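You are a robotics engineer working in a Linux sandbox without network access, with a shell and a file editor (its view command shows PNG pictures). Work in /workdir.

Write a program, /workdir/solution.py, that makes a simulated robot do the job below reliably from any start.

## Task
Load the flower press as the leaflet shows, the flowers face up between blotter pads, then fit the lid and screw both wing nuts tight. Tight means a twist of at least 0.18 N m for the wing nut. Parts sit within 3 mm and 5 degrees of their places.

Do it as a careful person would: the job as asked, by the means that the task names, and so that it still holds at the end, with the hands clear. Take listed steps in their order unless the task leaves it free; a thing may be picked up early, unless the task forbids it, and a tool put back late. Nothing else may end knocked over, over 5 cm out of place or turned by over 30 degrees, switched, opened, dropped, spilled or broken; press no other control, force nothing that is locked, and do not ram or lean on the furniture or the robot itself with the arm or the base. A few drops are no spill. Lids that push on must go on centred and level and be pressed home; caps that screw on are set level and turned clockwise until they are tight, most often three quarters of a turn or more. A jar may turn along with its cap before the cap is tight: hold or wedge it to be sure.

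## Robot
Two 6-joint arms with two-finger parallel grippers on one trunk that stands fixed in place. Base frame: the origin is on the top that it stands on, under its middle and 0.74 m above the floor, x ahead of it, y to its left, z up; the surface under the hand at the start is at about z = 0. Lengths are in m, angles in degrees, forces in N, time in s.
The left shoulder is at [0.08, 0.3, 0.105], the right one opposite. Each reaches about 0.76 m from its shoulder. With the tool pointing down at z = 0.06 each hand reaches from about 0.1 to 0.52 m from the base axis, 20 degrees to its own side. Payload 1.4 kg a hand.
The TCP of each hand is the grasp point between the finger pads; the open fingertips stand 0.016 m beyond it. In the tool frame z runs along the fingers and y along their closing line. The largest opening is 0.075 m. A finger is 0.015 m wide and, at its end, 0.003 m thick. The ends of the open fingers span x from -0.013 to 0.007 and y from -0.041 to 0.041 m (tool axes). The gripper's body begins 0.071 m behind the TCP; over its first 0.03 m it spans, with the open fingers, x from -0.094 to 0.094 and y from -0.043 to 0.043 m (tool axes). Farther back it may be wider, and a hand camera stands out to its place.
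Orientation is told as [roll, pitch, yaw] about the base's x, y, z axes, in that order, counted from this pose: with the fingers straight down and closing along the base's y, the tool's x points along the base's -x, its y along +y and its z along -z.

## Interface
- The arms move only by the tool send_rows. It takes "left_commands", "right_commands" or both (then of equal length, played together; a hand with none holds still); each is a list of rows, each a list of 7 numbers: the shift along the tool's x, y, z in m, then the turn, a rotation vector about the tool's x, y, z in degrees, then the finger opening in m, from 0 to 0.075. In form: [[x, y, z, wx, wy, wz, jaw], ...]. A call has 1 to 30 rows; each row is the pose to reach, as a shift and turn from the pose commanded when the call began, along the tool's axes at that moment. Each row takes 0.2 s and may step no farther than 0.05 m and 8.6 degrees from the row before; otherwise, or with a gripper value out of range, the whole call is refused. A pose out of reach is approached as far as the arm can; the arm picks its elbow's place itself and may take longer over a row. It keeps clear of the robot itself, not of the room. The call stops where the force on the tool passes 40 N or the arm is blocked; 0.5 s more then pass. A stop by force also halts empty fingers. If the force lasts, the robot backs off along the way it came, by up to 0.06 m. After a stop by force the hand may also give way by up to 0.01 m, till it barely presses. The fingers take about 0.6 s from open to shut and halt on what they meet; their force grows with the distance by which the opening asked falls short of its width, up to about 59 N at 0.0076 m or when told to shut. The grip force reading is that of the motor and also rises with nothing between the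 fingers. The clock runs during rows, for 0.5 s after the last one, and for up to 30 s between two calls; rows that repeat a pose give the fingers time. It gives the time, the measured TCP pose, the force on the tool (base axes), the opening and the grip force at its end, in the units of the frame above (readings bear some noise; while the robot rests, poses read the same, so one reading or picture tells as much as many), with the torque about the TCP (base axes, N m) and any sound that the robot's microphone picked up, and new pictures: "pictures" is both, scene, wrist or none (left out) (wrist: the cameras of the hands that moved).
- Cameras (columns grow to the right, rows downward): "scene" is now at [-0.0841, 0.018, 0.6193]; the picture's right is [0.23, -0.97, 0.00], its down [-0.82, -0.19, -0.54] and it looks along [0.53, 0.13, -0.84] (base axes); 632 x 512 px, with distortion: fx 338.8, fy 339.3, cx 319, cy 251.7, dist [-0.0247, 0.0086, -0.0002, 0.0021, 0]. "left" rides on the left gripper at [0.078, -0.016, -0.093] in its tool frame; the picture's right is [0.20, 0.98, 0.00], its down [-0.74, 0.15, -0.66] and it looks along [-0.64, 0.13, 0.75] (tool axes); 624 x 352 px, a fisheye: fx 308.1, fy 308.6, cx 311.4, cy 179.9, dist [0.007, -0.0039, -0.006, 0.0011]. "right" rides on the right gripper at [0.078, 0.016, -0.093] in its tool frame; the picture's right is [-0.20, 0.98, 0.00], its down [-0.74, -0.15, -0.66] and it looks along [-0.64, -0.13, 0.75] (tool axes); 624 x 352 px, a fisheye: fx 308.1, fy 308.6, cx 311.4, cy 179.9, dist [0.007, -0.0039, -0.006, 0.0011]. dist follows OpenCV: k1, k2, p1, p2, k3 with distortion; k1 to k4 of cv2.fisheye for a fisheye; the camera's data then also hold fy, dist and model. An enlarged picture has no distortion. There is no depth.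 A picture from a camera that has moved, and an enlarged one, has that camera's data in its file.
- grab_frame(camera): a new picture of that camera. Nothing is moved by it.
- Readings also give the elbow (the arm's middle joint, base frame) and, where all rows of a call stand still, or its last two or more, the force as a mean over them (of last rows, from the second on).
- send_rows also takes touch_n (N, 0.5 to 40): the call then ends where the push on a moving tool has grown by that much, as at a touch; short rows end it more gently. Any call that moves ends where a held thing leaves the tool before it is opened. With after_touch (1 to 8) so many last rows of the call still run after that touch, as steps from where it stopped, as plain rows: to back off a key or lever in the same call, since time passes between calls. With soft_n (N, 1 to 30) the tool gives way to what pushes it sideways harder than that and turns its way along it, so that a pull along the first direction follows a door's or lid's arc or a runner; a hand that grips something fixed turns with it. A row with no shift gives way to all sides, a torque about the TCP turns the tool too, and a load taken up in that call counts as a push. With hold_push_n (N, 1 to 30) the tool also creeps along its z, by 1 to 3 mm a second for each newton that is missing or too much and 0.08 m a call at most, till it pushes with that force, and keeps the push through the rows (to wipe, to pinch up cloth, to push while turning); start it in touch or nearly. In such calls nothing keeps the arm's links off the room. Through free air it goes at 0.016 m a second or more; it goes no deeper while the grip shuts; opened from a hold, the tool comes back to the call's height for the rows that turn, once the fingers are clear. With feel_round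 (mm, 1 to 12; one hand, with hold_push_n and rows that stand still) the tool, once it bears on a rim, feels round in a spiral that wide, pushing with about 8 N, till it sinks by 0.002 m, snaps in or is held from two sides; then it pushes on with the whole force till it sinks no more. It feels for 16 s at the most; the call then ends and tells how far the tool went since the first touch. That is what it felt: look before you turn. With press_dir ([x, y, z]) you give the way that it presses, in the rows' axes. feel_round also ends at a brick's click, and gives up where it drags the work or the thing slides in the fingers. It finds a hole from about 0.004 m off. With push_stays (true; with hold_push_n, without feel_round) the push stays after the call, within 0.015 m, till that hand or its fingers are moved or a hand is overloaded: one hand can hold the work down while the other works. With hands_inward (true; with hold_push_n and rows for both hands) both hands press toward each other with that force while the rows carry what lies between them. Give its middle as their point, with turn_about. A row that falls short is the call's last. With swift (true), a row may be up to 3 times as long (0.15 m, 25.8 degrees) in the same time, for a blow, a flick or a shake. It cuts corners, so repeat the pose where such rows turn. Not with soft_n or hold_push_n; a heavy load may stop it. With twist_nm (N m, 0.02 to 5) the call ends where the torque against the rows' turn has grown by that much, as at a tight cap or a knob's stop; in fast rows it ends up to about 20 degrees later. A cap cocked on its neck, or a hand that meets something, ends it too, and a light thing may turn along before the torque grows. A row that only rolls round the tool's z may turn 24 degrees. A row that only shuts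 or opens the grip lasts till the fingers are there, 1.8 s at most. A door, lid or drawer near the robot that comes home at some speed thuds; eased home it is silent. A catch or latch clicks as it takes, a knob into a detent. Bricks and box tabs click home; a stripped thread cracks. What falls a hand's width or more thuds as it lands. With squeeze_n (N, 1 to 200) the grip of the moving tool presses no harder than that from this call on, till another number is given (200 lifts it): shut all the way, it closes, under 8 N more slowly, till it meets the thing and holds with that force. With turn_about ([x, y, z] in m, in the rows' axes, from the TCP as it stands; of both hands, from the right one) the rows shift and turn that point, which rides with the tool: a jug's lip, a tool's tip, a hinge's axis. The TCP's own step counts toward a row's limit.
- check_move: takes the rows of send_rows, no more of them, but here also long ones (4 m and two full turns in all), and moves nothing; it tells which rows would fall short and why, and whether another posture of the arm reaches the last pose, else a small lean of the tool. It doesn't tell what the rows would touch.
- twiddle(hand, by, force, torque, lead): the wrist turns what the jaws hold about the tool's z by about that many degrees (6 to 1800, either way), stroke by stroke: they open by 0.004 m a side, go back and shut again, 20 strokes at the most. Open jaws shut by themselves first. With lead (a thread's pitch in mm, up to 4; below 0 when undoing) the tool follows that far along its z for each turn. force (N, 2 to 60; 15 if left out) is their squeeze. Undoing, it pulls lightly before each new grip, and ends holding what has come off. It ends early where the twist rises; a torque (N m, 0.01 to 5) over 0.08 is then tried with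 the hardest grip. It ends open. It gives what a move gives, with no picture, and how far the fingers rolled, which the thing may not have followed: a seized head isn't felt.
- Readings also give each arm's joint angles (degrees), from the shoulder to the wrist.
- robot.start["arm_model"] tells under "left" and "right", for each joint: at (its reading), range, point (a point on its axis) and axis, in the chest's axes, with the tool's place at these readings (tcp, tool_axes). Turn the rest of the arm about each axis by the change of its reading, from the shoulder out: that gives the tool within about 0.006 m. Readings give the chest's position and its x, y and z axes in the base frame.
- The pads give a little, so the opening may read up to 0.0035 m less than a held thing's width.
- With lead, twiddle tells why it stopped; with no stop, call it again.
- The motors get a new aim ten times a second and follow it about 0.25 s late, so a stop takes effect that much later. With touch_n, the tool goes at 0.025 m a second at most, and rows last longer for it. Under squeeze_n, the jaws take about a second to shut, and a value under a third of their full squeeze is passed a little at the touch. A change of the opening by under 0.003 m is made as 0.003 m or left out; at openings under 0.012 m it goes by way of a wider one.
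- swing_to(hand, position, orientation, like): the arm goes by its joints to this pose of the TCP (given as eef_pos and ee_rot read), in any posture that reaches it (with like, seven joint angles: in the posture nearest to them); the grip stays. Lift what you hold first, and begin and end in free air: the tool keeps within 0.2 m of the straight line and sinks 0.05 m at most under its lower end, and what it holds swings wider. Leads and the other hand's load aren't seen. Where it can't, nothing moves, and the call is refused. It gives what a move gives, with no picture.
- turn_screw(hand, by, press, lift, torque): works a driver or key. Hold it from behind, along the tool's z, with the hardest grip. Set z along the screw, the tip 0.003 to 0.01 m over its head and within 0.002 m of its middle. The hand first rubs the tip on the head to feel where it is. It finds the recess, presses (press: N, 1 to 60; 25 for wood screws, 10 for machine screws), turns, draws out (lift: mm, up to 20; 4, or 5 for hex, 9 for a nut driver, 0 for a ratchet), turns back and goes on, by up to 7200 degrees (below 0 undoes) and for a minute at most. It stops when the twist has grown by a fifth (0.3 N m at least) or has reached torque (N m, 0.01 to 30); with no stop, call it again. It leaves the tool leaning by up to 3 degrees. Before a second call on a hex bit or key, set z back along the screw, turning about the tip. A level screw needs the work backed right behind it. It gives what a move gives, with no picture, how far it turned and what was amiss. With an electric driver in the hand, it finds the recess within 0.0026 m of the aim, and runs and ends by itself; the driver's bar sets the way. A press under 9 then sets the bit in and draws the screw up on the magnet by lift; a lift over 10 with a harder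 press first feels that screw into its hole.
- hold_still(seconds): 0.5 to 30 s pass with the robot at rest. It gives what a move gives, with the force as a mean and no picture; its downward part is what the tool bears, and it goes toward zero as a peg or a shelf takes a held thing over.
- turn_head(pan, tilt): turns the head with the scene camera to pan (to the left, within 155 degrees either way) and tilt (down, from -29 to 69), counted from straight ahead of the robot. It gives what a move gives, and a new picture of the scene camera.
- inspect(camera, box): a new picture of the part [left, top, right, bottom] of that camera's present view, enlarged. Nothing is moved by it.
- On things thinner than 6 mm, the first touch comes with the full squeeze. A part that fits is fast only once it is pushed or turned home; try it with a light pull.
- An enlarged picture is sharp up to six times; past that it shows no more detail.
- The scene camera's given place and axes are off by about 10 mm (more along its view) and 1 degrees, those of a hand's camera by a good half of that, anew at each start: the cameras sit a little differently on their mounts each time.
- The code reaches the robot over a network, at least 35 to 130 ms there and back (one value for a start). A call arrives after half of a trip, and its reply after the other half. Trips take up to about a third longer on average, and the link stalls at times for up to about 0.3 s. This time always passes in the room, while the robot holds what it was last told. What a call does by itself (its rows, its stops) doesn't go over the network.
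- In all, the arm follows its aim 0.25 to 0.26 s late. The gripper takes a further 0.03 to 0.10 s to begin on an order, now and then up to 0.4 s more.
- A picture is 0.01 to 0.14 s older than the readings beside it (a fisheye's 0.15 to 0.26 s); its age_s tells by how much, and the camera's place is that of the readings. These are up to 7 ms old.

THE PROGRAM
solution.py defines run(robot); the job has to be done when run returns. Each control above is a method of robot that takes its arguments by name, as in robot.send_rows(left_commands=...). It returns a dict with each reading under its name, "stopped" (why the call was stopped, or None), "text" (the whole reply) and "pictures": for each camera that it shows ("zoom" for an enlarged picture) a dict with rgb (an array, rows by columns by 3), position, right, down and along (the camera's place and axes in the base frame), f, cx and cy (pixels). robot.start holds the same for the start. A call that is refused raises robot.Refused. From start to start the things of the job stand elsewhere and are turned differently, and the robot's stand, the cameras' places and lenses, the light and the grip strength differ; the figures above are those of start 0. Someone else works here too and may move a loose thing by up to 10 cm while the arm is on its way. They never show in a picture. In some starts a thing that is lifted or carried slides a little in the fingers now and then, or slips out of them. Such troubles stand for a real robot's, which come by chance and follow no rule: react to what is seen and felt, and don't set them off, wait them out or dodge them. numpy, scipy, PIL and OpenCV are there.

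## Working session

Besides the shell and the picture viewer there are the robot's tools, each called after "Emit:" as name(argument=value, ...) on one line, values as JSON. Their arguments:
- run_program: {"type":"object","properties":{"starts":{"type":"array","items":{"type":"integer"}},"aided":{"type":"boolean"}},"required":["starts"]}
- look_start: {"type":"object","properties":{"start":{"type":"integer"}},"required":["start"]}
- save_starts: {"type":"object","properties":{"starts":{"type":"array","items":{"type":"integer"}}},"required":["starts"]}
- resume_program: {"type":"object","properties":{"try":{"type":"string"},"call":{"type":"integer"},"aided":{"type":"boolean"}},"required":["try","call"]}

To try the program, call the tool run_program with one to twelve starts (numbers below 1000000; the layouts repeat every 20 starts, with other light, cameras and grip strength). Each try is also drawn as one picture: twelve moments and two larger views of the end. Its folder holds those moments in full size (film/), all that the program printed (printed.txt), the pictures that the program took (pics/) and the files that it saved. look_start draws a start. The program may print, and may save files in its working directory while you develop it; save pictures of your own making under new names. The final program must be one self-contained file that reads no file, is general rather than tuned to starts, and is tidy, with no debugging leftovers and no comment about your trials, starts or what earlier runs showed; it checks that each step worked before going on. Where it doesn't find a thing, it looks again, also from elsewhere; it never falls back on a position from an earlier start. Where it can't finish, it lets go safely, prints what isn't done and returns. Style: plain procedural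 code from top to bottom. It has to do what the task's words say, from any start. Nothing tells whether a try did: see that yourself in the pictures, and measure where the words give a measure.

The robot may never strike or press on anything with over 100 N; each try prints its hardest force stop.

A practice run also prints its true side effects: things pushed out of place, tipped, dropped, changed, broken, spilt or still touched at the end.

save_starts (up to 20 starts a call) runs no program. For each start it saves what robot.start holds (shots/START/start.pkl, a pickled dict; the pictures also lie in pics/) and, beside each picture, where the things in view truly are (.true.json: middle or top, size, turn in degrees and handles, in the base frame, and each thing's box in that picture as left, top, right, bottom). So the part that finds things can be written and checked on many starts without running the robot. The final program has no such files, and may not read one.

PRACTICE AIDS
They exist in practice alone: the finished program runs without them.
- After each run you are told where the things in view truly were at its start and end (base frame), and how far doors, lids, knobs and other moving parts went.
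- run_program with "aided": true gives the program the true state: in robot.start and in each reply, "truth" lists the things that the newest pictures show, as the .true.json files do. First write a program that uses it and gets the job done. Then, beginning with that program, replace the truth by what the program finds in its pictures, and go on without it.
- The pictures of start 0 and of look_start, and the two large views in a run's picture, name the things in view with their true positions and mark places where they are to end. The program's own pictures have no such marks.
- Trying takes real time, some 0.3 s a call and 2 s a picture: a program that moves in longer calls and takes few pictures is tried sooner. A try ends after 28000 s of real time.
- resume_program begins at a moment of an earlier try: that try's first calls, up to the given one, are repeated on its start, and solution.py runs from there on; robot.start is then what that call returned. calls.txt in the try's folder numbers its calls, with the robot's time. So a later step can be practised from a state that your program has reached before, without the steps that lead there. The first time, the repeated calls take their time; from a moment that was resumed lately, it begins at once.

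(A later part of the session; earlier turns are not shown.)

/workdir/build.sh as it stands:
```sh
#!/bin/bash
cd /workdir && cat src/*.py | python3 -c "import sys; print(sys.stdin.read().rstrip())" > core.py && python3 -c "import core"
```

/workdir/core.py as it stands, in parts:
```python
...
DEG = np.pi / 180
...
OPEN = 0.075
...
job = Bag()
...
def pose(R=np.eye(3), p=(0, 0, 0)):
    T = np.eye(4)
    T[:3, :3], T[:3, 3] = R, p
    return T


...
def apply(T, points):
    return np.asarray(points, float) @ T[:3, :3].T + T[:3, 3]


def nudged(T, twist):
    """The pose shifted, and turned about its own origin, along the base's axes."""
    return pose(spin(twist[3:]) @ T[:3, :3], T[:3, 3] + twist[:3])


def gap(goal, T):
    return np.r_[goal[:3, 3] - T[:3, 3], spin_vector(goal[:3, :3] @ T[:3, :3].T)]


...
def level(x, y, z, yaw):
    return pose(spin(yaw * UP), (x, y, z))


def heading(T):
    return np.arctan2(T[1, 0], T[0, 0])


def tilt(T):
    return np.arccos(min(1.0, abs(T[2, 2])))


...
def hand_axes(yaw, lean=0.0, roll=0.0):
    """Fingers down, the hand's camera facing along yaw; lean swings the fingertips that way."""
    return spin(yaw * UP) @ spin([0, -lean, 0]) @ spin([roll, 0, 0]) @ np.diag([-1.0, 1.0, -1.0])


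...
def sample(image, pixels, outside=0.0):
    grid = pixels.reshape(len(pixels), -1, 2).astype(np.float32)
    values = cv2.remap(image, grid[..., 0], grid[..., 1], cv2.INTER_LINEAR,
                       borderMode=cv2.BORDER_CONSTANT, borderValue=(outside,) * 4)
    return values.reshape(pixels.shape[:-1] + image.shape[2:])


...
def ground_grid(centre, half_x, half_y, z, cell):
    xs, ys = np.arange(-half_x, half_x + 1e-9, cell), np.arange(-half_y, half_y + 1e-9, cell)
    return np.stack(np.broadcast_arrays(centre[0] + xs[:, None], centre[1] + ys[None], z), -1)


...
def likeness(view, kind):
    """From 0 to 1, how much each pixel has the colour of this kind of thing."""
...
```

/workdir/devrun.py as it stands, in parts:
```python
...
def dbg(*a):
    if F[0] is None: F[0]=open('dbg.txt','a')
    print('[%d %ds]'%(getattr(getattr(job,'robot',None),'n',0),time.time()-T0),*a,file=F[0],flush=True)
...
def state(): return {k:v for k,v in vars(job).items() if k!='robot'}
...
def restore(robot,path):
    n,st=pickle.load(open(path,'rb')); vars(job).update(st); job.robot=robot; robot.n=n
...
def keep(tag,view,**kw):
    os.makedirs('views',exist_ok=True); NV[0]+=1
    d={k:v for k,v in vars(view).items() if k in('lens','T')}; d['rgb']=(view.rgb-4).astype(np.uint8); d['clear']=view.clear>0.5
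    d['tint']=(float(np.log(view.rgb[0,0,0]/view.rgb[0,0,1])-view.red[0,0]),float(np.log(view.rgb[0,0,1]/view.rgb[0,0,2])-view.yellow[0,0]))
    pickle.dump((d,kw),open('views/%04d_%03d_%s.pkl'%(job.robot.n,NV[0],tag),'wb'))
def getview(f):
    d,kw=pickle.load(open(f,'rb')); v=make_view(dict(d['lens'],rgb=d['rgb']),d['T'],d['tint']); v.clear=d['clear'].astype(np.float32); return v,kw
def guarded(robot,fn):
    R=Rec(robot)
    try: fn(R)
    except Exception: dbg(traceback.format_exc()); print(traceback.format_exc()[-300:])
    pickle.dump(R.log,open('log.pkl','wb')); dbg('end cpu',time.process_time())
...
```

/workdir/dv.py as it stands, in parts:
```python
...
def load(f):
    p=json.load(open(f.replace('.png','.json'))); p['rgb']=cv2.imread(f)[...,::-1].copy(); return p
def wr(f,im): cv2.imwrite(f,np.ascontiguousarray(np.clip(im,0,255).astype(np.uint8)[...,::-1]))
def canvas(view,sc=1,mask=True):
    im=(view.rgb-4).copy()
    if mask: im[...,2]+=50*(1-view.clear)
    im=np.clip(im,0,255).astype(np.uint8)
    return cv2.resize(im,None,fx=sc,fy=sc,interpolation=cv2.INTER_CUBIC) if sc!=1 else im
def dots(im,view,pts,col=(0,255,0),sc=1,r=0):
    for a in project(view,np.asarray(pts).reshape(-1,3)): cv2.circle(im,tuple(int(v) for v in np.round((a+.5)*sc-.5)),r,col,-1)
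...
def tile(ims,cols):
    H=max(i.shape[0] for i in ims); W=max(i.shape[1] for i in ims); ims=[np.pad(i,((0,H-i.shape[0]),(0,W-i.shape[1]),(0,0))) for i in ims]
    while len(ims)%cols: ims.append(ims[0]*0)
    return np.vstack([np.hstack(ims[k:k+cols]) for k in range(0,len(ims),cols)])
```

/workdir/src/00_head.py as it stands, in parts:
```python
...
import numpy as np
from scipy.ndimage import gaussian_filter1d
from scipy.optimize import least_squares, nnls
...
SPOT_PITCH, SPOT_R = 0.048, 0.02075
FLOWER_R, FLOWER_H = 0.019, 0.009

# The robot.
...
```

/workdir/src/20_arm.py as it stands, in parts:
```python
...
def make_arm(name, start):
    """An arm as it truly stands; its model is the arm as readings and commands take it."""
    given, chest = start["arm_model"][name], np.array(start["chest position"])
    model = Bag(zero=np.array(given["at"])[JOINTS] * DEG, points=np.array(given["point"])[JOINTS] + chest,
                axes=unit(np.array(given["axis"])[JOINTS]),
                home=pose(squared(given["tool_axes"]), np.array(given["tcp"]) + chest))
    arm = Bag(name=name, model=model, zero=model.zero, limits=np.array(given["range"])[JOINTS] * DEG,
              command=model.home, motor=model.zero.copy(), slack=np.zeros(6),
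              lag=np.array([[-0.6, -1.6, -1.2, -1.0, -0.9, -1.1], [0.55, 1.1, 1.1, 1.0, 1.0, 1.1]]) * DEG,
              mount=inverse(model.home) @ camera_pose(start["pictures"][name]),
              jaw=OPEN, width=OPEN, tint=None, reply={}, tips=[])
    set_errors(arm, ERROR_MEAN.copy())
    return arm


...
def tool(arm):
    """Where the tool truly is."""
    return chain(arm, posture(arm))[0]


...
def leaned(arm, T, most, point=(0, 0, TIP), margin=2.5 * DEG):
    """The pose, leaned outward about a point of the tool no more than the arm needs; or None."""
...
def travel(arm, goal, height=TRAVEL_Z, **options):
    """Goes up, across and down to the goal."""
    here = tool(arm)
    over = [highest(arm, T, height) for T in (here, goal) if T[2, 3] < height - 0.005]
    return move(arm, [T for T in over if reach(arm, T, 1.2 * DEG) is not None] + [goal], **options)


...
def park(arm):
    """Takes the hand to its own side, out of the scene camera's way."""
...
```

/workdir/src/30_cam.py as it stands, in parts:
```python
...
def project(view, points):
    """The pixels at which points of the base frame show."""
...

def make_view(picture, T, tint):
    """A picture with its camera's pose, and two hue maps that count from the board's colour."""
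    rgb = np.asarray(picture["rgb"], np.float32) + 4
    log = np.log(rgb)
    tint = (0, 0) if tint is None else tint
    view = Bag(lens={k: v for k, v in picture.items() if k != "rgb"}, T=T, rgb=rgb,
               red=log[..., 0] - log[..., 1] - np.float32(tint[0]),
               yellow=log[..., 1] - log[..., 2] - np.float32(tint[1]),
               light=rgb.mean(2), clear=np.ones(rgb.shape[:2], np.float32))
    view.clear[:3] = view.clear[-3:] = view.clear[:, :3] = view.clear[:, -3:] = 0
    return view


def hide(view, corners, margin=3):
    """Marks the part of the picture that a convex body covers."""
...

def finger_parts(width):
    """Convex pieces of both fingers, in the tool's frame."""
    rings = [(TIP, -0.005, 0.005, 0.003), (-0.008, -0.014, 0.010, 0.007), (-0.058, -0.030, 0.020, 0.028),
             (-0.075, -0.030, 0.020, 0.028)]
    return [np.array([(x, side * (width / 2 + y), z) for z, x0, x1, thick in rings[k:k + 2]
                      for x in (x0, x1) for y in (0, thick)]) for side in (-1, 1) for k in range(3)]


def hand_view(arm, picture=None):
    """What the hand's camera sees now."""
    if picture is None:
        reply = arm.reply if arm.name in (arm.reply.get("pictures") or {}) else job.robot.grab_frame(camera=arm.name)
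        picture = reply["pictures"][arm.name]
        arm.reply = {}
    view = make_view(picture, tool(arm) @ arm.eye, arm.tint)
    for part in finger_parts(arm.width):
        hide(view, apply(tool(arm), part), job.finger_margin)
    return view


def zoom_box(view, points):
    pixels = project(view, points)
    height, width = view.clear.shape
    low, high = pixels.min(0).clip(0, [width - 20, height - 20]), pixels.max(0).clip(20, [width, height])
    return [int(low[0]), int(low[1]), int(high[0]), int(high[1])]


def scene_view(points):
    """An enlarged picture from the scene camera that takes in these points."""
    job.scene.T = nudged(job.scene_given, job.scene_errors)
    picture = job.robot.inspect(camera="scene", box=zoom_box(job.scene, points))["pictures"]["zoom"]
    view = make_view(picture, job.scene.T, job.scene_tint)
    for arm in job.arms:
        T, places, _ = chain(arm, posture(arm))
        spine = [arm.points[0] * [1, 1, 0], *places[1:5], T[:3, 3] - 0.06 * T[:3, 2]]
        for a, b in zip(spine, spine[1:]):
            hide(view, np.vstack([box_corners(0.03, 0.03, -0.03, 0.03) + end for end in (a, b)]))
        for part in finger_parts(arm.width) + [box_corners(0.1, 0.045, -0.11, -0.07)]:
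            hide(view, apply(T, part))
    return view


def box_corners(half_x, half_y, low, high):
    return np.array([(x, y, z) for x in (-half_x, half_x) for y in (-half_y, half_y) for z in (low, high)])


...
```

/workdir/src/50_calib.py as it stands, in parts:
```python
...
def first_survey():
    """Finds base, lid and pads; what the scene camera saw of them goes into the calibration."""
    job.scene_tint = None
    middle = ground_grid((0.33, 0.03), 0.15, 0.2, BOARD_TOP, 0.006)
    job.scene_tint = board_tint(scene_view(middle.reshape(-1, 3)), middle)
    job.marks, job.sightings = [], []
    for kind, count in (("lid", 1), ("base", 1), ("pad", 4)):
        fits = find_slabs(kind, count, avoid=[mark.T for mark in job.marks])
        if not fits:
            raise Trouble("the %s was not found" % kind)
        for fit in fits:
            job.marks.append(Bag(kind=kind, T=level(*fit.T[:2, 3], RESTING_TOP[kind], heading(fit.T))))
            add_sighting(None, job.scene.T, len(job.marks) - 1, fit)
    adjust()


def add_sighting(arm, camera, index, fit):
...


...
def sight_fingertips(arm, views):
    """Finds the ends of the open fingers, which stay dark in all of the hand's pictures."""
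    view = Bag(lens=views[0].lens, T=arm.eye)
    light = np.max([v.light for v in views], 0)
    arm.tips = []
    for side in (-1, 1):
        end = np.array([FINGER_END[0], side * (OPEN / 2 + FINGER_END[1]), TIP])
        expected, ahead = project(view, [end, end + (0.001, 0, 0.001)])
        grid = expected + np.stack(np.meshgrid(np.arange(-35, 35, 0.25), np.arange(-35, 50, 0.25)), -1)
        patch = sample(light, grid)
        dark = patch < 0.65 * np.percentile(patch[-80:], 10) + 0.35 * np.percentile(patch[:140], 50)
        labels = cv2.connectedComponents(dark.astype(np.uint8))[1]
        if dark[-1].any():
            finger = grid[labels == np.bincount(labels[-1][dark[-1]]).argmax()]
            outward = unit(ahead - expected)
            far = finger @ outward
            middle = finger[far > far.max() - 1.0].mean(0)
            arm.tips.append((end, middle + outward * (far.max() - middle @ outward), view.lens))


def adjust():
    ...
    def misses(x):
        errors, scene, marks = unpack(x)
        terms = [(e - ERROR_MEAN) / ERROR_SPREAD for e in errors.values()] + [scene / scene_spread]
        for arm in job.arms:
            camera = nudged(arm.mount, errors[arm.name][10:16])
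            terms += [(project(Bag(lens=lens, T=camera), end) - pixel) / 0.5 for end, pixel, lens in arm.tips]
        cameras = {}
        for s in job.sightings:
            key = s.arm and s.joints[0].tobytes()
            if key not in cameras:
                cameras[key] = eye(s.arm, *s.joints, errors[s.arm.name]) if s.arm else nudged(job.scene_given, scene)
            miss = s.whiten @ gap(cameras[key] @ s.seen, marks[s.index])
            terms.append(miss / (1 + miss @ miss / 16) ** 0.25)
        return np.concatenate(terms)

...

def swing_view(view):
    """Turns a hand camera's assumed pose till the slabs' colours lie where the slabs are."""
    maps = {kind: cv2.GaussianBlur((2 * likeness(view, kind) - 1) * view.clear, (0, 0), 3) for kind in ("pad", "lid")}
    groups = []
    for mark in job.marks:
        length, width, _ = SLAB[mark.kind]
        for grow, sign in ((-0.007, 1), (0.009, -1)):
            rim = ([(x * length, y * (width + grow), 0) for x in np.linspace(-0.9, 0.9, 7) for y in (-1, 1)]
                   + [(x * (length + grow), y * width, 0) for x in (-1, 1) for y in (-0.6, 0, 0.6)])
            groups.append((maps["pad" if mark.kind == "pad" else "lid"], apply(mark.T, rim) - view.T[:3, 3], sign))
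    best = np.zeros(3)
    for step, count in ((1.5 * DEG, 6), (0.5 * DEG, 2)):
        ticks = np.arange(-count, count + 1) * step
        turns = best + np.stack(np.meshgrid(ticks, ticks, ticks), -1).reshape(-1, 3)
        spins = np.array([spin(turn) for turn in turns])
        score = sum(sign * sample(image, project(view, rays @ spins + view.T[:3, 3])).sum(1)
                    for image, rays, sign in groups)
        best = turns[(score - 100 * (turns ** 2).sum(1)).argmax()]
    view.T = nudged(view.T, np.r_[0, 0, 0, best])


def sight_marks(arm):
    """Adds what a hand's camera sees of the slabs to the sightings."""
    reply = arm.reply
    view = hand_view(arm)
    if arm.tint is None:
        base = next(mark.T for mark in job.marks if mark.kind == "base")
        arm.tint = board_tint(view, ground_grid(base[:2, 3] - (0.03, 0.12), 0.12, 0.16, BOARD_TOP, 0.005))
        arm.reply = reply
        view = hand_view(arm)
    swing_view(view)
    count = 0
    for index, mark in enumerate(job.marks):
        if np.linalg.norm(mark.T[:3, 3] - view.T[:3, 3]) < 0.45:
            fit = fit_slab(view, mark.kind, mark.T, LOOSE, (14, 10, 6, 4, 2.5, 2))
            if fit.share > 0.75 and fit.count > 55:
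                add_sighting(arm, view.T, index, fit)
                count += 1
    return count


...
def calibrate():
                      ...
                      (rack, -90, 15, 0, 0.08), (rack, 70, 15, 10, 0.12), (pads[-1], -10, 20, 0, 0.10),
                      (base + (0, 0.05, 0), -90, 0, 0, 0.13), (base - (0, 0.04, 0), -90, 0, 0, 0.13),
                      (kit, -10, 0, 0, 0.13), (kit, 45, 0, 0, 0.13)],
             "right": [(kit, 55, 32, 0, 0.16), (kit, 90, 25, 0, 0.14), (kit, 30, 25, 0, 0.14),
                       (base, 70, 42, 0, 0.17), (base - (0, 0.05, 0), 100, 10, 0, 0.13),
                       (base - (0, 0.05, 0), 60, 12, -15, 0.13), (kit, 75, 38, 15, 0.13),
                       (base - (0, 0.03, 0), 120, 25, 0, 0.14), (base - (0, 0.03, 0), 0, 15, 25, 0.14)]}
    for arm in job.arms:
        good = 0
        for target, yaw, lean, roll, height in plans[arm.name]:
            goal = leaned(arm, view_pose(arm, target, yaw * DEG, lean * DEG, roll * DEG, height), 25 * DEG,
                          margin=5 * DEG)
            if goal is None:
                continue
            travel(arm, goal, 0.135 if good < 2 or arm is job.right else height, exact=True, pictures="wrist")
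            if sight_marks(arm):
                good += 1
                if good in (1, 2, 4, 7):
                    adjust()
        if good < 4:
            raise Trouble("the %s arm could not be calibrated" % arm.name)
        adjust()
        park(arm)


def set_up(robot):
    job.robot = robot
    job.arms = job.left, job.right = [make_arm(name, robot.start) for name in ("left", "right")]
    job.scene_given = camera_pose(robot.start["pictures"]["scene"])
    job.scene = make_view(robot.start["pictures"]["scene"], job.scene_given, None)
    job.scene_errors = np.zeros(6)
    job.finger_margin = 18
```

View /workdir/tmp/o.png

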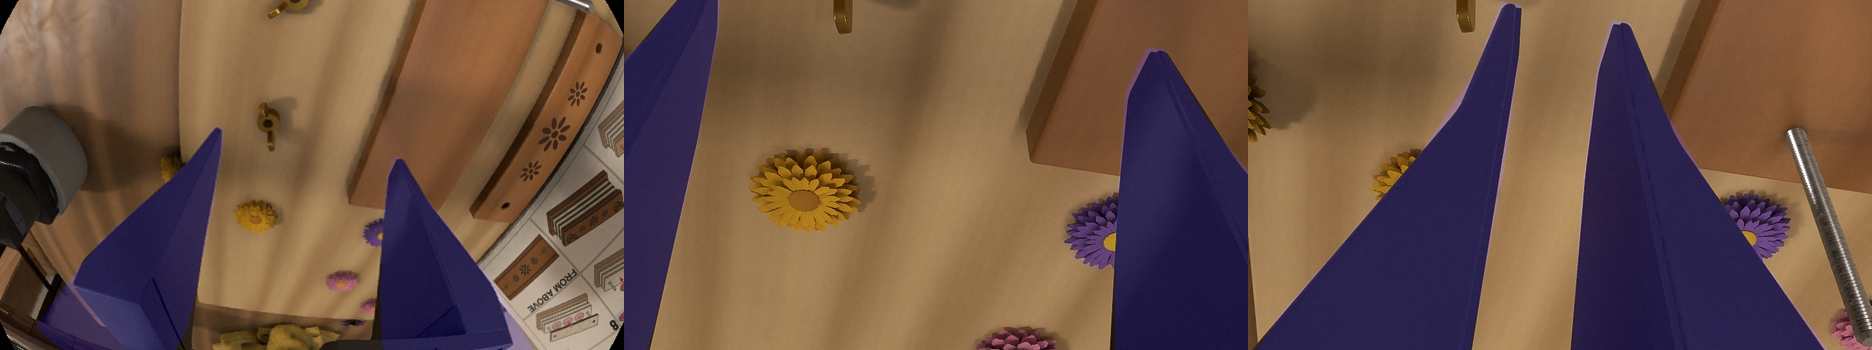

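```bash
cd /workdir && python3 - <<'E'
s=open('/workdir/src/30_cam.py').read()
a=s.index('def finger_parts'); b=s.index('def zoom_box')
s=s[:a]+'''def finger_parts(width):
    """Convex pieces of both fingers, in the tool's frame."""
    rings = np.array([(16, -5.2, 5.5, 0, 3.2), (-3, -20, 5.5, 0, 6), (-24, -34.5, 6.5, 1, 12),
                      (-47.5, -45.5, 7, 3, 22), (-77.5, -25, 9, 6, 29)]) / 1000
    return [np.array([(x, side * (width / 2 + y), z) for z, back, front, inner, outer in rings[k:k + 2]
                      for x in (back, front) for y in (inner, outer)]) for side in (-1, 1) for k in range(4)]


def hand_view(arm, points=None):
    """What the hand's camera sees now; enlarged round the points if there are any."""
    camera = tool(arm) @ arm.eye
    if points is not None:
        picture = job.robot.inspect(camera=arm.name, box=zoom_box(arm.lens, camera, points))["pictures"]["zoom"]
    else:
        picture = (arm.reply.get("pictures") or job.robot.grab_frame(camera=arm.name)["pictures"])[arm.name]
    view = make_view(picture, camera, arm.tint)
    for part in finger_parts(arm.width):
        hide(view, apply(tool(arm), part), 2 + round(picture["f"] / 300) if arm.tips else 18)
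    return view


'''+s[b:]
s=s.replace('''def zoom_box(view, points):
    pixels = project(view, points)
    height, width = view.clear.shape
''','''def zoom_box(lens, camera, points):
    pixels = project(Bag(lens=lens, T=camera), points)
    height, width = lens["size"]
''')
s=s.replace('''    job.scene.T = nudged(job.scene_given, job.scene_errors)
    picture = job.robot.inspect(camera="scene", box=zoom_box(job.scene, points))["pictures"]["zoom"]
    view = make_view(picture, job.scene.T, job.scene_tint)''','''    camera = nudged(job.scene_given, job.scene_errors)
    picture = job.robot.inspect(camera="scene", box=zoom_box(job.scene_lens, camera, points))["pictures"]["zoom"]
    view = make_view(picture, camera, job.scene_tint)''')
s=s.replace('''def make_view(picture, T, tint):''','''def lens_of(picture):
    return {"size": np.shape(picture["rgb"])[:2], **{k: v for k, v in picture.items() if k != "rgb"}}


def make_view(picture, T, tint):''').replace('lens={k: v for k, v in picture.items() if k != "rgb"}, T=T','lens=lens_of(picture), T=T')
open('/workdir/src/30_cam.py','w').write(s)
s=open('/workdir/src/20_arm.py').read()
s=s.replace('''              jaw=OPEN, width=OPEN,''','''              lens=lens_of(start["pictures"][name]), jaw=OPEN, width=OPEN,''')
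open('/workdir/src/20_arm.py','w').write(s)
s=open('/workdir/src/50_calib.py').read()
s=s.replace('''    job.scene = make_view(robot.start["pictures"]["scene"], job.scene_given, None)
''','''    job.scene_lens = lens_of(robot.start["pictures"]["scene"])
''').replace('    job.finger_margin = 18\n','')
s=s.replace('add_sighting(None, job.scene.T,','add_sighting(None, job.scene_given,')
s=s.replace('''    reply = arm.reply
    view = hand_view(arm)
''','''    view = hand_view(arm)
''').replace('''        arm.reply = reply
''','').replace('''    swing_view(view)
    count = 0''','''    views.append(view)
    swing_view(view)
    count = 0''').replace('def sight_marks(arm):','def sight_marks(arm, views):').replace('if sight_marks(arm):','if sight_marks(arm, views):').replace('        good = 0\n','        good, views = 0, []\n')
s=s.replace('''arm could not be calibrated" % arm.name)
''','''arm could not be calibrated" % arm.name)
        sight_fingertips(arm, views)
''')
s=s.replace('''    view = Bag(lens=views[0].lens, T=arm.eye)''','''    view = Bag(lens=arm.lens, T=arm.eye)''').replace(', view.lens))','))').replace('project(Bag(lens=lens, T=camera), end) - pixel) / 0.5 for end, pixel, lens in arm.tips','project(Bag(lens=arm.lens, T=camera), end) - pixel) / 0.5 for end, pixel in arm.tips')
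open('/workdir/src/50_calib.py','w').write(s)
E
./build.sh; cat > tmp/conv3.py <<'E'
from devrun import *
class R: pass
restore(R,'tmp/ck_cal1.pkl'); st=pickle.load(open('shots/0/start.pkl','rb'))
for a in job.arms: a.lens=lens_of(st['pictures'][a.name]); a.tips=[t[:2] for t in a.tips]; a.reply={}
job.scene_lens=lens_of(st['pictures']['scene']); del job.scene
pickle.dump((37,state()),open('tmp/ck_cal2.pkl','wb'))
E
python3 tmp/conv3.py
cat > solution.py <<'E'
import sys; sys.path.insert(0,'/workdir')
from devrun import *
def W(p): return np.array(p)+[0.002,-0.001,0]
def main(R):
    restore(R,'/workdir/tmp/ck_cal2.pkl')
    keep('scene',scene_view(box_corners(.22,.2,0,.02)+(.33,-.08,0)))
    for arm,L in ((job.left,[((.218,-.026,.013),-60),((.149,.006,.011),-90),((.149,.006,.011),-10),((.335,-.025,.013),-60),((.219,.153,.017),-45),((.219,.153,.017),-135),((.219,.153,.017),10),((.22,.07,.017),-20),((.22,.07,.017),-110)]),(job.right,[((.322,-.117,.013),40),((.377,-.24,.009),0),((.377,-.24,.009),80),((.493,-.238,.008),20),((.418,-.074,.013),30)])):
        for p,yaw in L:
            p=W(p); g=leaned(arm,pose(hand_axes(yaw*DEG),p+[0,0,0.045]),30*DEG)
            if g is None: dbg('no',p,yaw); continue
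            travel(arm,g,exact=True,jaw=OPEN)
            v=hand_view(arm,box_corners(.035,.035,-.01,.015)+p); keep('thing',v,p=p,tool=tool(arm)); dbg(p,yaw,(gap(g,tool(arm))*np.r_[[1000]*3,[1/DEG]*3]).round(2),v.lens['f'])
        park(arm)
def run(robot): guarded(robot,main)
E
```

```text
(no output)
```

Emit:
resume_program(try="runs/006_start0", call=37)

```text
start 0: the program ran to its end; ended at 238 s after 34 calls; force stops 0; side effects: none; picture: runs/008_start0/film.png
truly, at the start (base frame, m): press base middle [0.327, 0.12, 0.052], turned -90.0 degrees; blotter pad middle [0.191, 0.36, 0.019], turned -90.0 degrees; yellow chrysanthemum head middle [0.218, -0.026, 0.013], turned 138.0 degrees; yellow chrysanthemum head middle [0.493, -0.238, 0.008], turned -89.0 degrees; yellow chrysanthemum head middle [0.149, 0.006, 0.011], turned -134.0 degrees; blotter pad middle [0.275, 0.36, 0.019], turned -90.0 degrees; purple aster head middle [0.377, -0.24, 0.009], turned 158.0 degrees; purple aster head middle [0.335, -0.025, 0.013], turned -74.0 degrees; purple aster head middle [0.478, -0.151, 0.013], turned -167.0 degrees; blotter pad middle [0.359, 0.36, 0.019], turned -90.0 degrees; pink daisy head middle [0.385, -0.174, 0.013], turned -83.0 degrees; pink daisy head middle [0.322, -0.117, 0.013], turned 149.0 degrees; pink daisy head middle [0.418, -0.074, 0.013], turned 89.0 degrees; blotter pad middle [0.443, 0.36, 0.019], turned -90.0 degrees; press lid middle [0.439, 0.12, 0.014], turned -90.0 degrees; wing nut middle [0.219, 0.153, 0.017], turned -133.0 degrees
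truly, at the end (base frame, m): press base middle [0.327, 0.12, 0.052], turned -90.0 degrees; blotter pad middle [0.191, 0.36, 0.019], turned -90.0 degrees; yellow chrysanthemum head middle [0.192, -0.083, 0.013], turned 140.0 degrees; yellow chrysanthemum head middle [0.493, -0.238, 0.008], turned -89.0 degrees; yellow chrysanthemum head middle [0.149, 0.006, 0.011], turned -134.0 degrees; blotter pad middle [0.275, 0.36, 0.019], turned -90.0 degrees; purple aster head middle [0.377, -0.24, 0.009], turned 158.0 degrees; purple aster head middle [0.335, -0.025, 0.013], turned -74.0 degrees; purple aster head middle [0.478, -0.151, 0.013], turned -167.0 degrees; blotter pad middle [0.359, 0.36, 0.019], turned -90.0 degrees; pink daisy head middle [0.385, -0.174, 0.013], turned -83.0 degrees; pink daisy head middle [0.322, -0.117, 0.013], turned 149.0 degrees; pink daisy head middle [0.418, -0.074, 0.013], turned 89.0 degrees; blotter pad middle [0.443, 0.36, 0.019], turned -90.0 degrees; press lid middle [0.439, 0.12, 0.014], turned -90.0 degrees; wing nut middle [0.219, 0.153, 0.017], turned -133.0 degrees
```

```bash
cd /workdir && cut -c1-200 runs/008_start0/dbg.txt; cat > tmp/a1.py <<'E'
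from devrun import *
fs=sorted(glob.glob('runs/008_start0/views/*.pkl'))
ims=[]
for f in fs:
    v,kw=getview(f); im=canvas(v,1,False); ims.append(cv2.resize(im,None,fx=380/im.shape[1],fy=380/im.shape[1],interpolation=cv2.INTER_AREA))
wr('tmp/o.png',tile(ims,5))
E
python3 tmp/a1.py
```

```text
[41 20s] [ 0.22  -0.027  0.013] -60 [-0.3   0.27 -1.34  0.12  0.   -0.08] 810.6
[43 24s] [0.151 0.005 0.011] -90 [-0.24 -0.61  0.49 -0.12  0.02 -0.09] 984.9
[45 28s] [0.151 0.005 0.011] -10 [ 0.34 -1.1   2.45 -0.23 -0.17 -0.08] 1023.2
[47 33s] [ 0.337 -0.026  0.013] -60 [ 0.82 -0.44  2.49 -0.14 -0.14  0.11] 802.2
[49 38s] [0.221 0.152 0.017] -45 [-0.83 -0.05 -0.62 -0.11 -0.33 -0.09] 820.6
[51 42s] [0.221 0.152 0.017] -135 [-0.45  0.24  0.3  -0.38 -0.08 -0.22] 823.0
[54 50s] [0.221 0.152 0.017] 10 [-0.15  0.24 -1.06  0.01 -0.03  0.02] 890.8
[56 54s] [0.222 0.069 0.017] -20 [ 1.34  0.42 -0.36  0.38  0.11  0.02] 1038.4
[58 60s] [0.222 0.069 0.017] -110 [ 0.   -0.65 -0.81 -0.04  0.24  0.2 ] 1036.1
[62 74s] [ 0.324 -0.118  0.013] 40 [-1.07 -0.85  0.62 -0.24 -0.09  0.23] 876.8
[64 78s] [ 0.379 -0.241  0.009] 0 [-0.94  0.48 -1.23  0.28  0.21 -0.09] 1033.8
[66 83s] [ 0.379 -0.241  0.009] 80 [-1.13  0.17  0.47 -0.02  0.18  0.04] 931.8
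[68 88s] [ 0.495 -0.239  0.008] 20 [-3.15 -1.07 -5.39 -0.28  1.37 -0.17] 1072.7
[70 93s] [ 0.42  -0.075  0.013] 30 [ 3.96  2.95  3.02  0.44 -0.78  0.13] 965.9
[71 97s] end cpu 1.461023196
```

View /workdir/tmp/o.png

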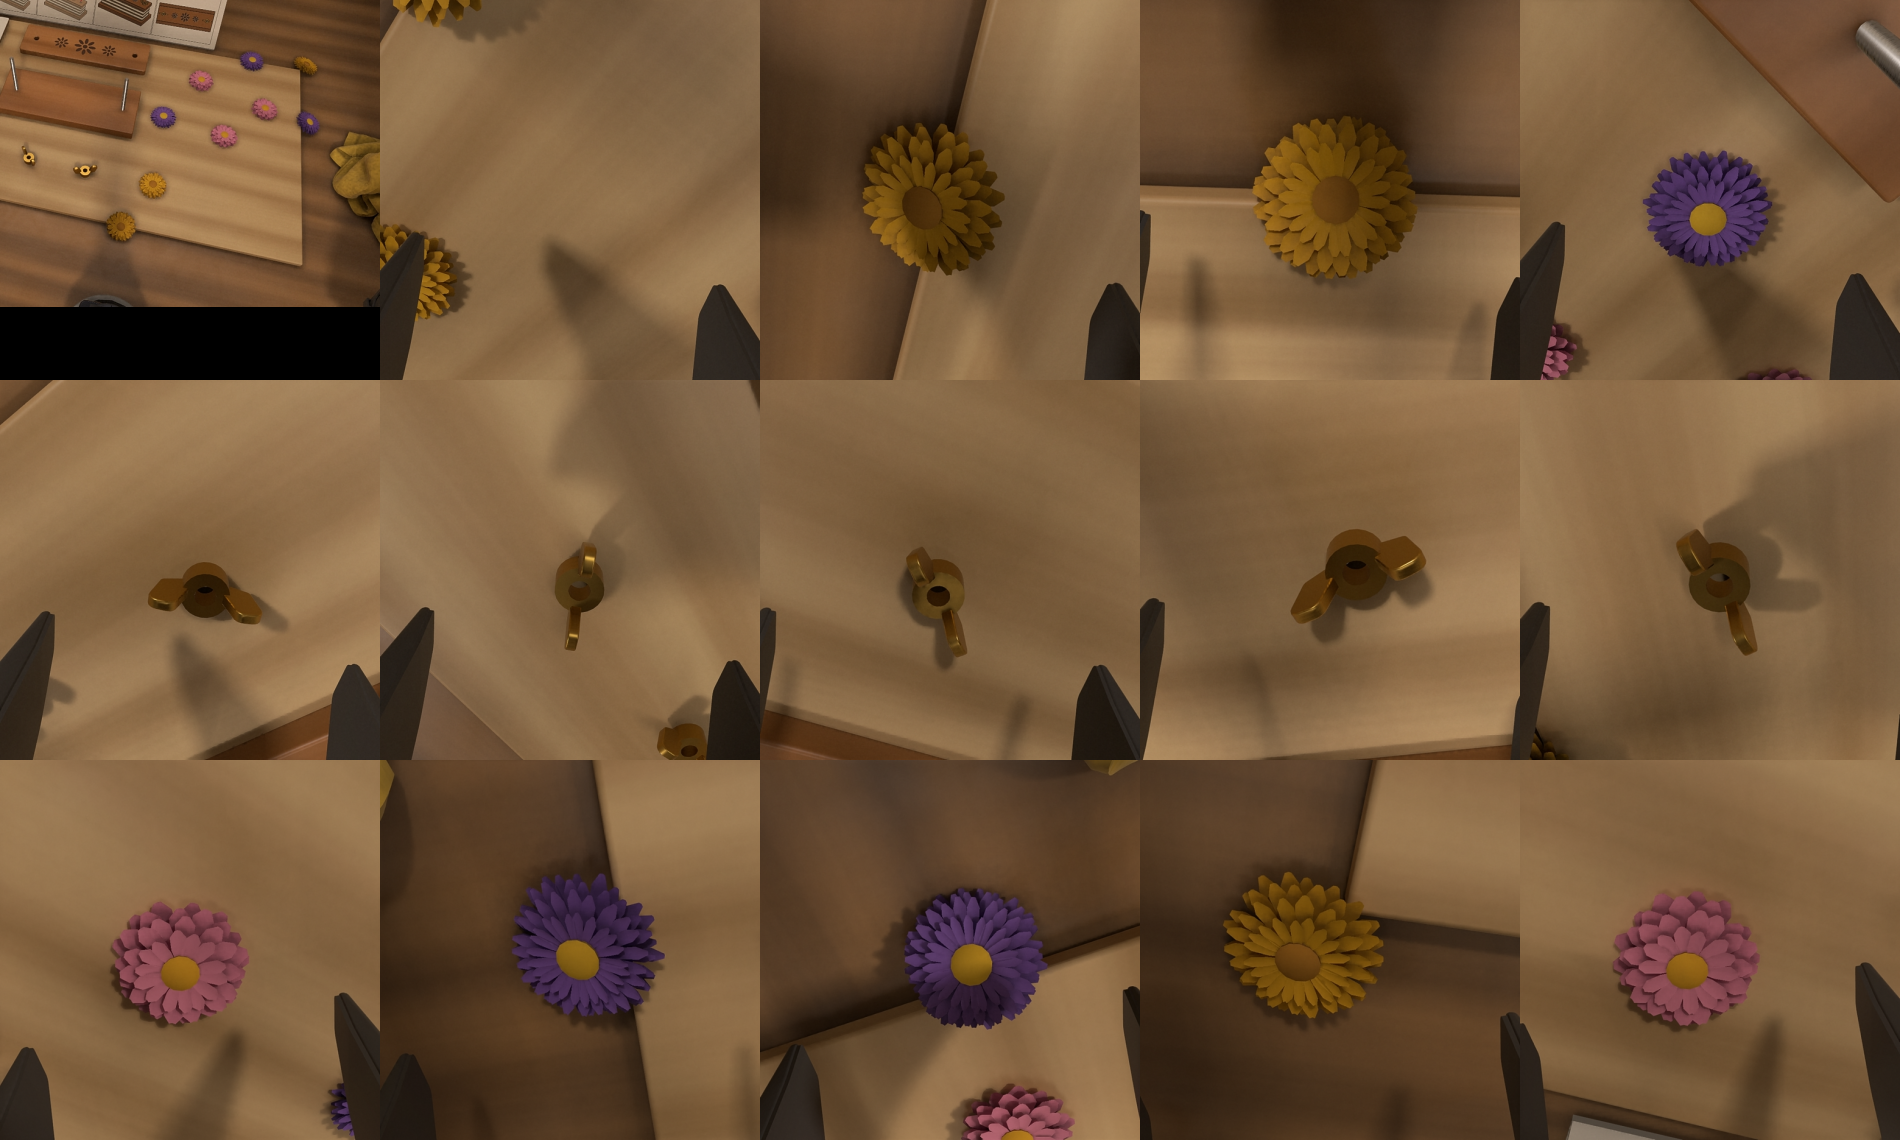

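```bash
cd /workdir && cat > src/45_small.py <<'E'
# ---------------------------------------------------------------- flowers and nuts in pictures

def ring(radius, z, count=48):
    angle = np.arange(count) * 2 * np.pi / count
    return np.c_[radius * np.cos(angle), radius * np.sin(angle), np.full(count, z)]


def flower_parts():
    """A flower as a convex cloud of points, from the middle of its underside."""
    return [np.vstack([ring(radius, z) for radius, z in FLOWER_RINGS])]


def nut_parts():
    """A nut's hub and wings as convex clouds of points, from the middle of its underside."""
    corners = np.array(WING)
    outline = np.vstack([np.linspace(a, b, 4, endpoint=False) for a, b in zip(corners, np.roll(corners, -1, 0))])
    wings = [np.array([(side * x, y, z) for x, z in outline for y in (-WING_HALF, WING_HALF)]) for side in (-1, 1)]
    return [np.vstack([ring(HUB_R, 0), ring(HUB_R, HUB_H)])] + wings


def signed_distance(mask):
    """Pixels from the mask's edge, below zero inside."""
    mask = mask.astype(np.uint8)
    inside, outside = (cv2.distanceTransform(m, cv2.DIST_L2, cv2.DIST_MASK_PRECISE) for m in (mask, 1 - mask))
    return cv2.GaussianBlur(np.where(mask, 0.5 - inside, outside - 0.5).astype(np.float32), (0, 0), 1)


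def covered(view, parts, T):
    """The pixels that a shape covers."""
    mask = np.zeros(view.clear.shape, np.uint8)
    for part in parts:
        hull = cv2.convexHull((project(view, apply(T, part)) * 16).astype(np.int32))
        cv2.fillConvexPoly(mask, hull, 1, shift=4)
    return mask > 0


def silhouette(view, parts, T):
    """The points of a shape that lie on its outline and are in plain view."""
    pixels = [project(view, apply(T, part)) for part in parts]
    hulls = [cv2.convexHull(p.astype(np.float32)) for p in pixels]
    points, pixels = np.vstack(parts), np.vstack(pixels)
    depth = np.max([[cv2.pointPolygonTest(hull, (float(u), float(v)), True) for u, v in pixels] for hull in hulls], 0)
    return points[(depth < 0.05) & (sample(view.clear, pixels[:, None])[:, 0] > 0.99)]


def fit_outline(view, mask, parts, T, spread, anchor=None):
    """Fits a shape's pose to a mask; an anchor is a point of the shape and the pixel where it shows."""
    distance, spread, x = signed_distance(mask), np.asarray(spread, float), np.zeros(6)
    per_mm = 0.001 * view.lens["f"] / np.linalg.norm(T[:3, 3] - view.T[:3, 3])

    def misses(x, points, scale):
        here = nudged(T, x * spread)
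        pixels = project(view, apply(here, points))
        miss = map_coordinates(distance, pixels.T[::-1], order=1, mode="nearest") / per_mm / scale
        extra = [] if anchor is None else (project(view, apply(here, anchor[0])) - anchor[1]) / per_mm / 0.25
        return np.r_[0.7 * miss / (1 + miss ** 2) ** 0.25, extra, x]

    for scale in (2.0, 1.0, 0.5, 0.35):
        points = silhouette(view, parts, nudged(T, x * spread))
        if len(points) < 10:
            return Bag(T=T, overlap=0.0, seen=0.0)
        x = least_squares(misses, x, args=(points, scale), method="lm", diff_step=None, xtol=1e-3).x
    T = nudged(T, x * spread)
    shape, clear = covered(view, parts, T), view.clear > 0
    return Bag(T=T, overlap=(shape & mask & clear).sum() / max(1, ((shape | mask) & clear).sum()),
               seen=(shape & clear).sum() / max(1, shape.sum()))


def patch_near(view, kind, place, radius, low, high):
    """The patch of a colour that lies in an upright cylinder."""
    region = covered(view, [np.vstack([ring(radius, low), ring(radius, high)])], pose(p=place))
    mask = ((likeness(view, kind) > 0.5) & region & (view.clear > 0)).astype(np.uint8)
    count, labels, stats, _ = cv2.connectedComponentsWithStats(mask)
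    if count < 2:
        return mask > 0
    core = covered(view, [ring(0.55 * radius, (low + high) / 2)], pose(p=place))
    inner = np.bincount(labels[core], minlength=count)
    keep = inner > 0.1 * max(1, inner[1:].max())
    keep[0] = False
    return keep[labels]


def filled(mask, convex):
    """The mask without its holes, or its convex hull."""
    out = np.zeros(mask.shape, np.uint8)
    contours = cv2.findContours(mask.astype(np.uint8), cv2.RETR_EXTERNAL, cv2.CHAIN_APPROX_SIMPLE)[0]
    if contours:
        cv2.drawContours(out, [cv2.convexHull(np.vstack(contours))] if convex else contours, -1, 1, -1)
    return out > 0


def fit_flower(view, colour, T, spread):
    """Fits a flower by the tips of its petals and by its heart, which shows only when it lies face up."""
    mask = filled(patch_near(view, colour, T[:3, 3], FLOWER_R + 0.006, -0.003, 0.008), True)
    if mask.sum() < 30:
        return Bag(T=T, overlap=0.0, seen=0.0, heart=0.0)
    radius = HEART_R * view.lens["f"] / np.linalg.norm(T[:3, 3] - view.T[:3, 3])
    weight = (mask * view.clear).astype(np.float32)
    hue = view.red if colour == "yellow" else 0.1 * view.yellow
    near, wide = (cv2.GaussianBlur(hue * weight, (0, 0), size) / (cv2.GaussianBlur(weight, (0, 0), size) + 1e-3)
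                  for size in (0.55 * radius, 1.5 * radius))
    contrast = (near - wide) * (signed_distance(mask) < -1.3 * radius) * view.clear
    row, column = np.unravel_index(contrast.argmax(), contrast.shape)
    fit = fit_outline(view, mask, flower_parts(), T, spread, ((0, 0, HEART_Z), np.array([column, row], float)))
    fit.heart = contrast.max()
    return fit


def fit_nut(view, T, spread, any_yaw=False):
    """Fits a wing nut; its turn is first sought all round if that is not known."""
    mask = filled(patch_near(view, "brass", T[:3, 3], 0.022, -0.002, 0.02), False)
    parts = nut_parts()
    if any_yaw and mask.any():
        rows, columns = np.nonzero(mask)
        middle = ground_point(view, (columns.mean(), rows.mean()), T[2, 3] + 0.007)
        T = max((level(*middle[:2], T[2, 3], yaw) for yaw in np.arange(0, 180, 10) * DEG),
                key=lambda guess: (covered(view, parts, guess) & mask).sum() / (covered(view, parts, guess) | mask).sum())
    return fit_outline(view, mask, parts, T, spread)


def ground_point(view, pixel, z):
    """The point at this height that shows at a pixel of an enlarged picture."""
    lens = view.lens
    ray = view.T[:3, :3] @ ((pixel[0] - lens["cx"]) / lens["f"], (pixel[1] - lens["cy"]) / lens["f"], 1)
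    return view.T[:3, 3] + ray * (z - view.T[2, 3]) / ray[2]


def spots(view, kind, centre, half, z, radius, least):
    """Places where a round patch of a colour and size stands out, the plainest first."""
    cell = 0.002
    grid = ground_grid(centre, half[0] + 0.04, half[1] + 0.04, z, cell)
    pixels = project(view, grid)
    image = likeness(view, kind)
    if kind in ("purple", "pink"):
        image = np.maximum(image, filled(image > 0.5, False).astype(np.float32))
    evidence = sample(image * view.clear, pixels)
    reach_ = np.linalg.norm(ground_grid((0, 0), 0.036, 0.036, 0, cell), axis=-1)
    inside, around = reach_ < radius, (reach_ > radius + 0.005) & (reach_ < radius + 0.012)
    score = cv2.filter2D(evidence, -1, (inside / inside.sum() - 1.2 * around / around.sum()).astype(np.float32))
    score[(np.abs(grid[..., :2] - centre[:2]) > half).any(-1)] = 0
    places = []
    while score.max() > least:
        at = np.unravel_index(score.argmax(), score.shape)
        places.append(Bag(p=grid[at], score=float(score[at])))
        score[np.linalg.norm(grid - grid[at], axis=-1) < 0.03] = 0
    return places


E
python3 - <<'E'
s=open('/workdir/src/00_head.py').read()
s=s.replace('import gaussian_filter1d','import gaussian_filter1d, map_coordinates')
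s=s.replace('FLOWER_R, FLOWER_H = 0.019, 0.009\n','''FLOWER_R, FLOWER_H, HEART_R, HEART_Z = 0.019, 0.009, 0.0052, 0.008
FLOWER_RINGS = ((0.019, 0.002), (0.0175, 0.005), (0.0145, 0.008))
HUB_R, HUB_H, WING_HALF = 0.0075, 0.009, 0.0017
WING = ((0.005, 0.003), (0.012, 0.005), (0.0168, 0.012), (0.0165, 0.017), (0.0115, 0.018), (0.005, 0.010))
''')
open('/workdir/src/00_head.py','w').write(s)
E
./build.sh; cat > tmp/a1.py <<'E'
from devrun import *
fs=sorted(glob.glob('runs/008_start0/views/*.pkl')); ims=[]
U=np.r_[[1000]*3,[1/DEG]*3]
for k,c in [(2,'yellow'),(3,'yellow'),(4,'purple'),(5,0),(6,0),(7,0),(8,0),(9,0),(10,'pink'),(11,'purple'),(12,'purple'),(13,'yellow'),(14,'pink')]:
    v,kw=getview(fs[k]); p=kw['p']; t=time.process_time()
    if c:
        s=spots(v,c,p,(.02,.02),.012,.017,.3); T=pose(p=np.r_[s[0].p[:2],.008]); r=fit_flower(v,c,T,(.005,.005,.002,20*DEG,20*DEG,1e-3)); parts=flower_parts()
    else:
        T=pose(p=np.r_[p[:2],.008]); r=fit_nut(v,T,(.005,.005,.0003,.3*DEG,.3*DEG,10*DEG),True); parts=nut_parts()
    print(k,c,(r.T[:3,3]*1000).round(1),'tilt %.1f dir %.0f yaw %.1f'%(tilt(r.T)/DEG,np.arctan2(r.T[1,2],r.T[0,2])/DEG,heading(r.T)/DEG),'ov %.2f'%r.overlap,c and '%.3f %.2f'%(r.heart,s[0].score),'%.2fs'%(time.process_time()-t))
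    im=canvas(v,1,False); dots(im,v,apply(r.T,silhouette(v,parts,r.T)),r=1)
    if c: dots(im,v,apply(r.T,[(0,0,HEART_Z)]),r=2)
    cx,cy=project(v,r.T[:3,3]+[0,0,.006]).astype(int); R=150 if c else 110
    ims.append(cv2.resize(im[cy-R:cy+R,cx-R:cx+R],(370,370)))
wr('tmp/o.png',tile(ims,5))
E
python3 tmp/a1.py
```

```text
2 yellow [150.7   7.8  10.9] tilt 27.5 dir 164 yaw 1.9 ov 0.97 0.038 0.97 0.17s
3 yellow [150.7   6.9   9. ] tilt 28.4 dir 172 yaw 1.0 ov 0.93 0.034 0.99 0.17s
4 purple [335.8 -25.7  10. ] tilt 9.3 dir 124 yaw 0.3 ov 0.97 0.113 1.00 0.14s
5 0 [221.8 153.3   8. ] tilt 0.0 dir 160 yaw 46.2 ov 0.92 0 0.05s
6 0 [221.7 153.4   8. ] tilt 0.0 dir 133 yaw 46.7 ov 0.84 0 0.05s
7 0 [222.2 152.8   8. ] tilt 0.0 dir 168 yaw 45.0 ov 0.83 0 0.05s
8 0 [218.6  70.    8. ] tilt 0.0 dir 12 yaw 109.6 ov 0.92 0 0.05s
9 0 [218.2  69.9   8. ] tilt 0.0 dir -21 yaw 108.3 ov 0.83 0 0.05s
10 pink [ 321.9 -118.3    8.5] tilt 8.5 dir -136 yaw -0.3 ov 0.96 0.089 1.00 0.14s
11 purple [ 373.6 -240.5    7.7] tilt 15.6 dir -111 yaw -0.7 ov 0.96 0.113 0.97 0.19s
12 purple [ 374.9 -243.1    8.3] tilt 20.3 dir -91 yaw -0.1 ov 0.97 0.118 1.00 0.15s
13 yellow [ 488.7 -240.9    8. ] tilt 11.9 dir -66 yaw 0.5 ov 0.97 0.023 0.97 0.18s
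14 pink [418.9 -76.6   9.3] tilt 10.2 dir -157 yaw -0.3 ov 0.97 0.088 1.00 0.17s
```

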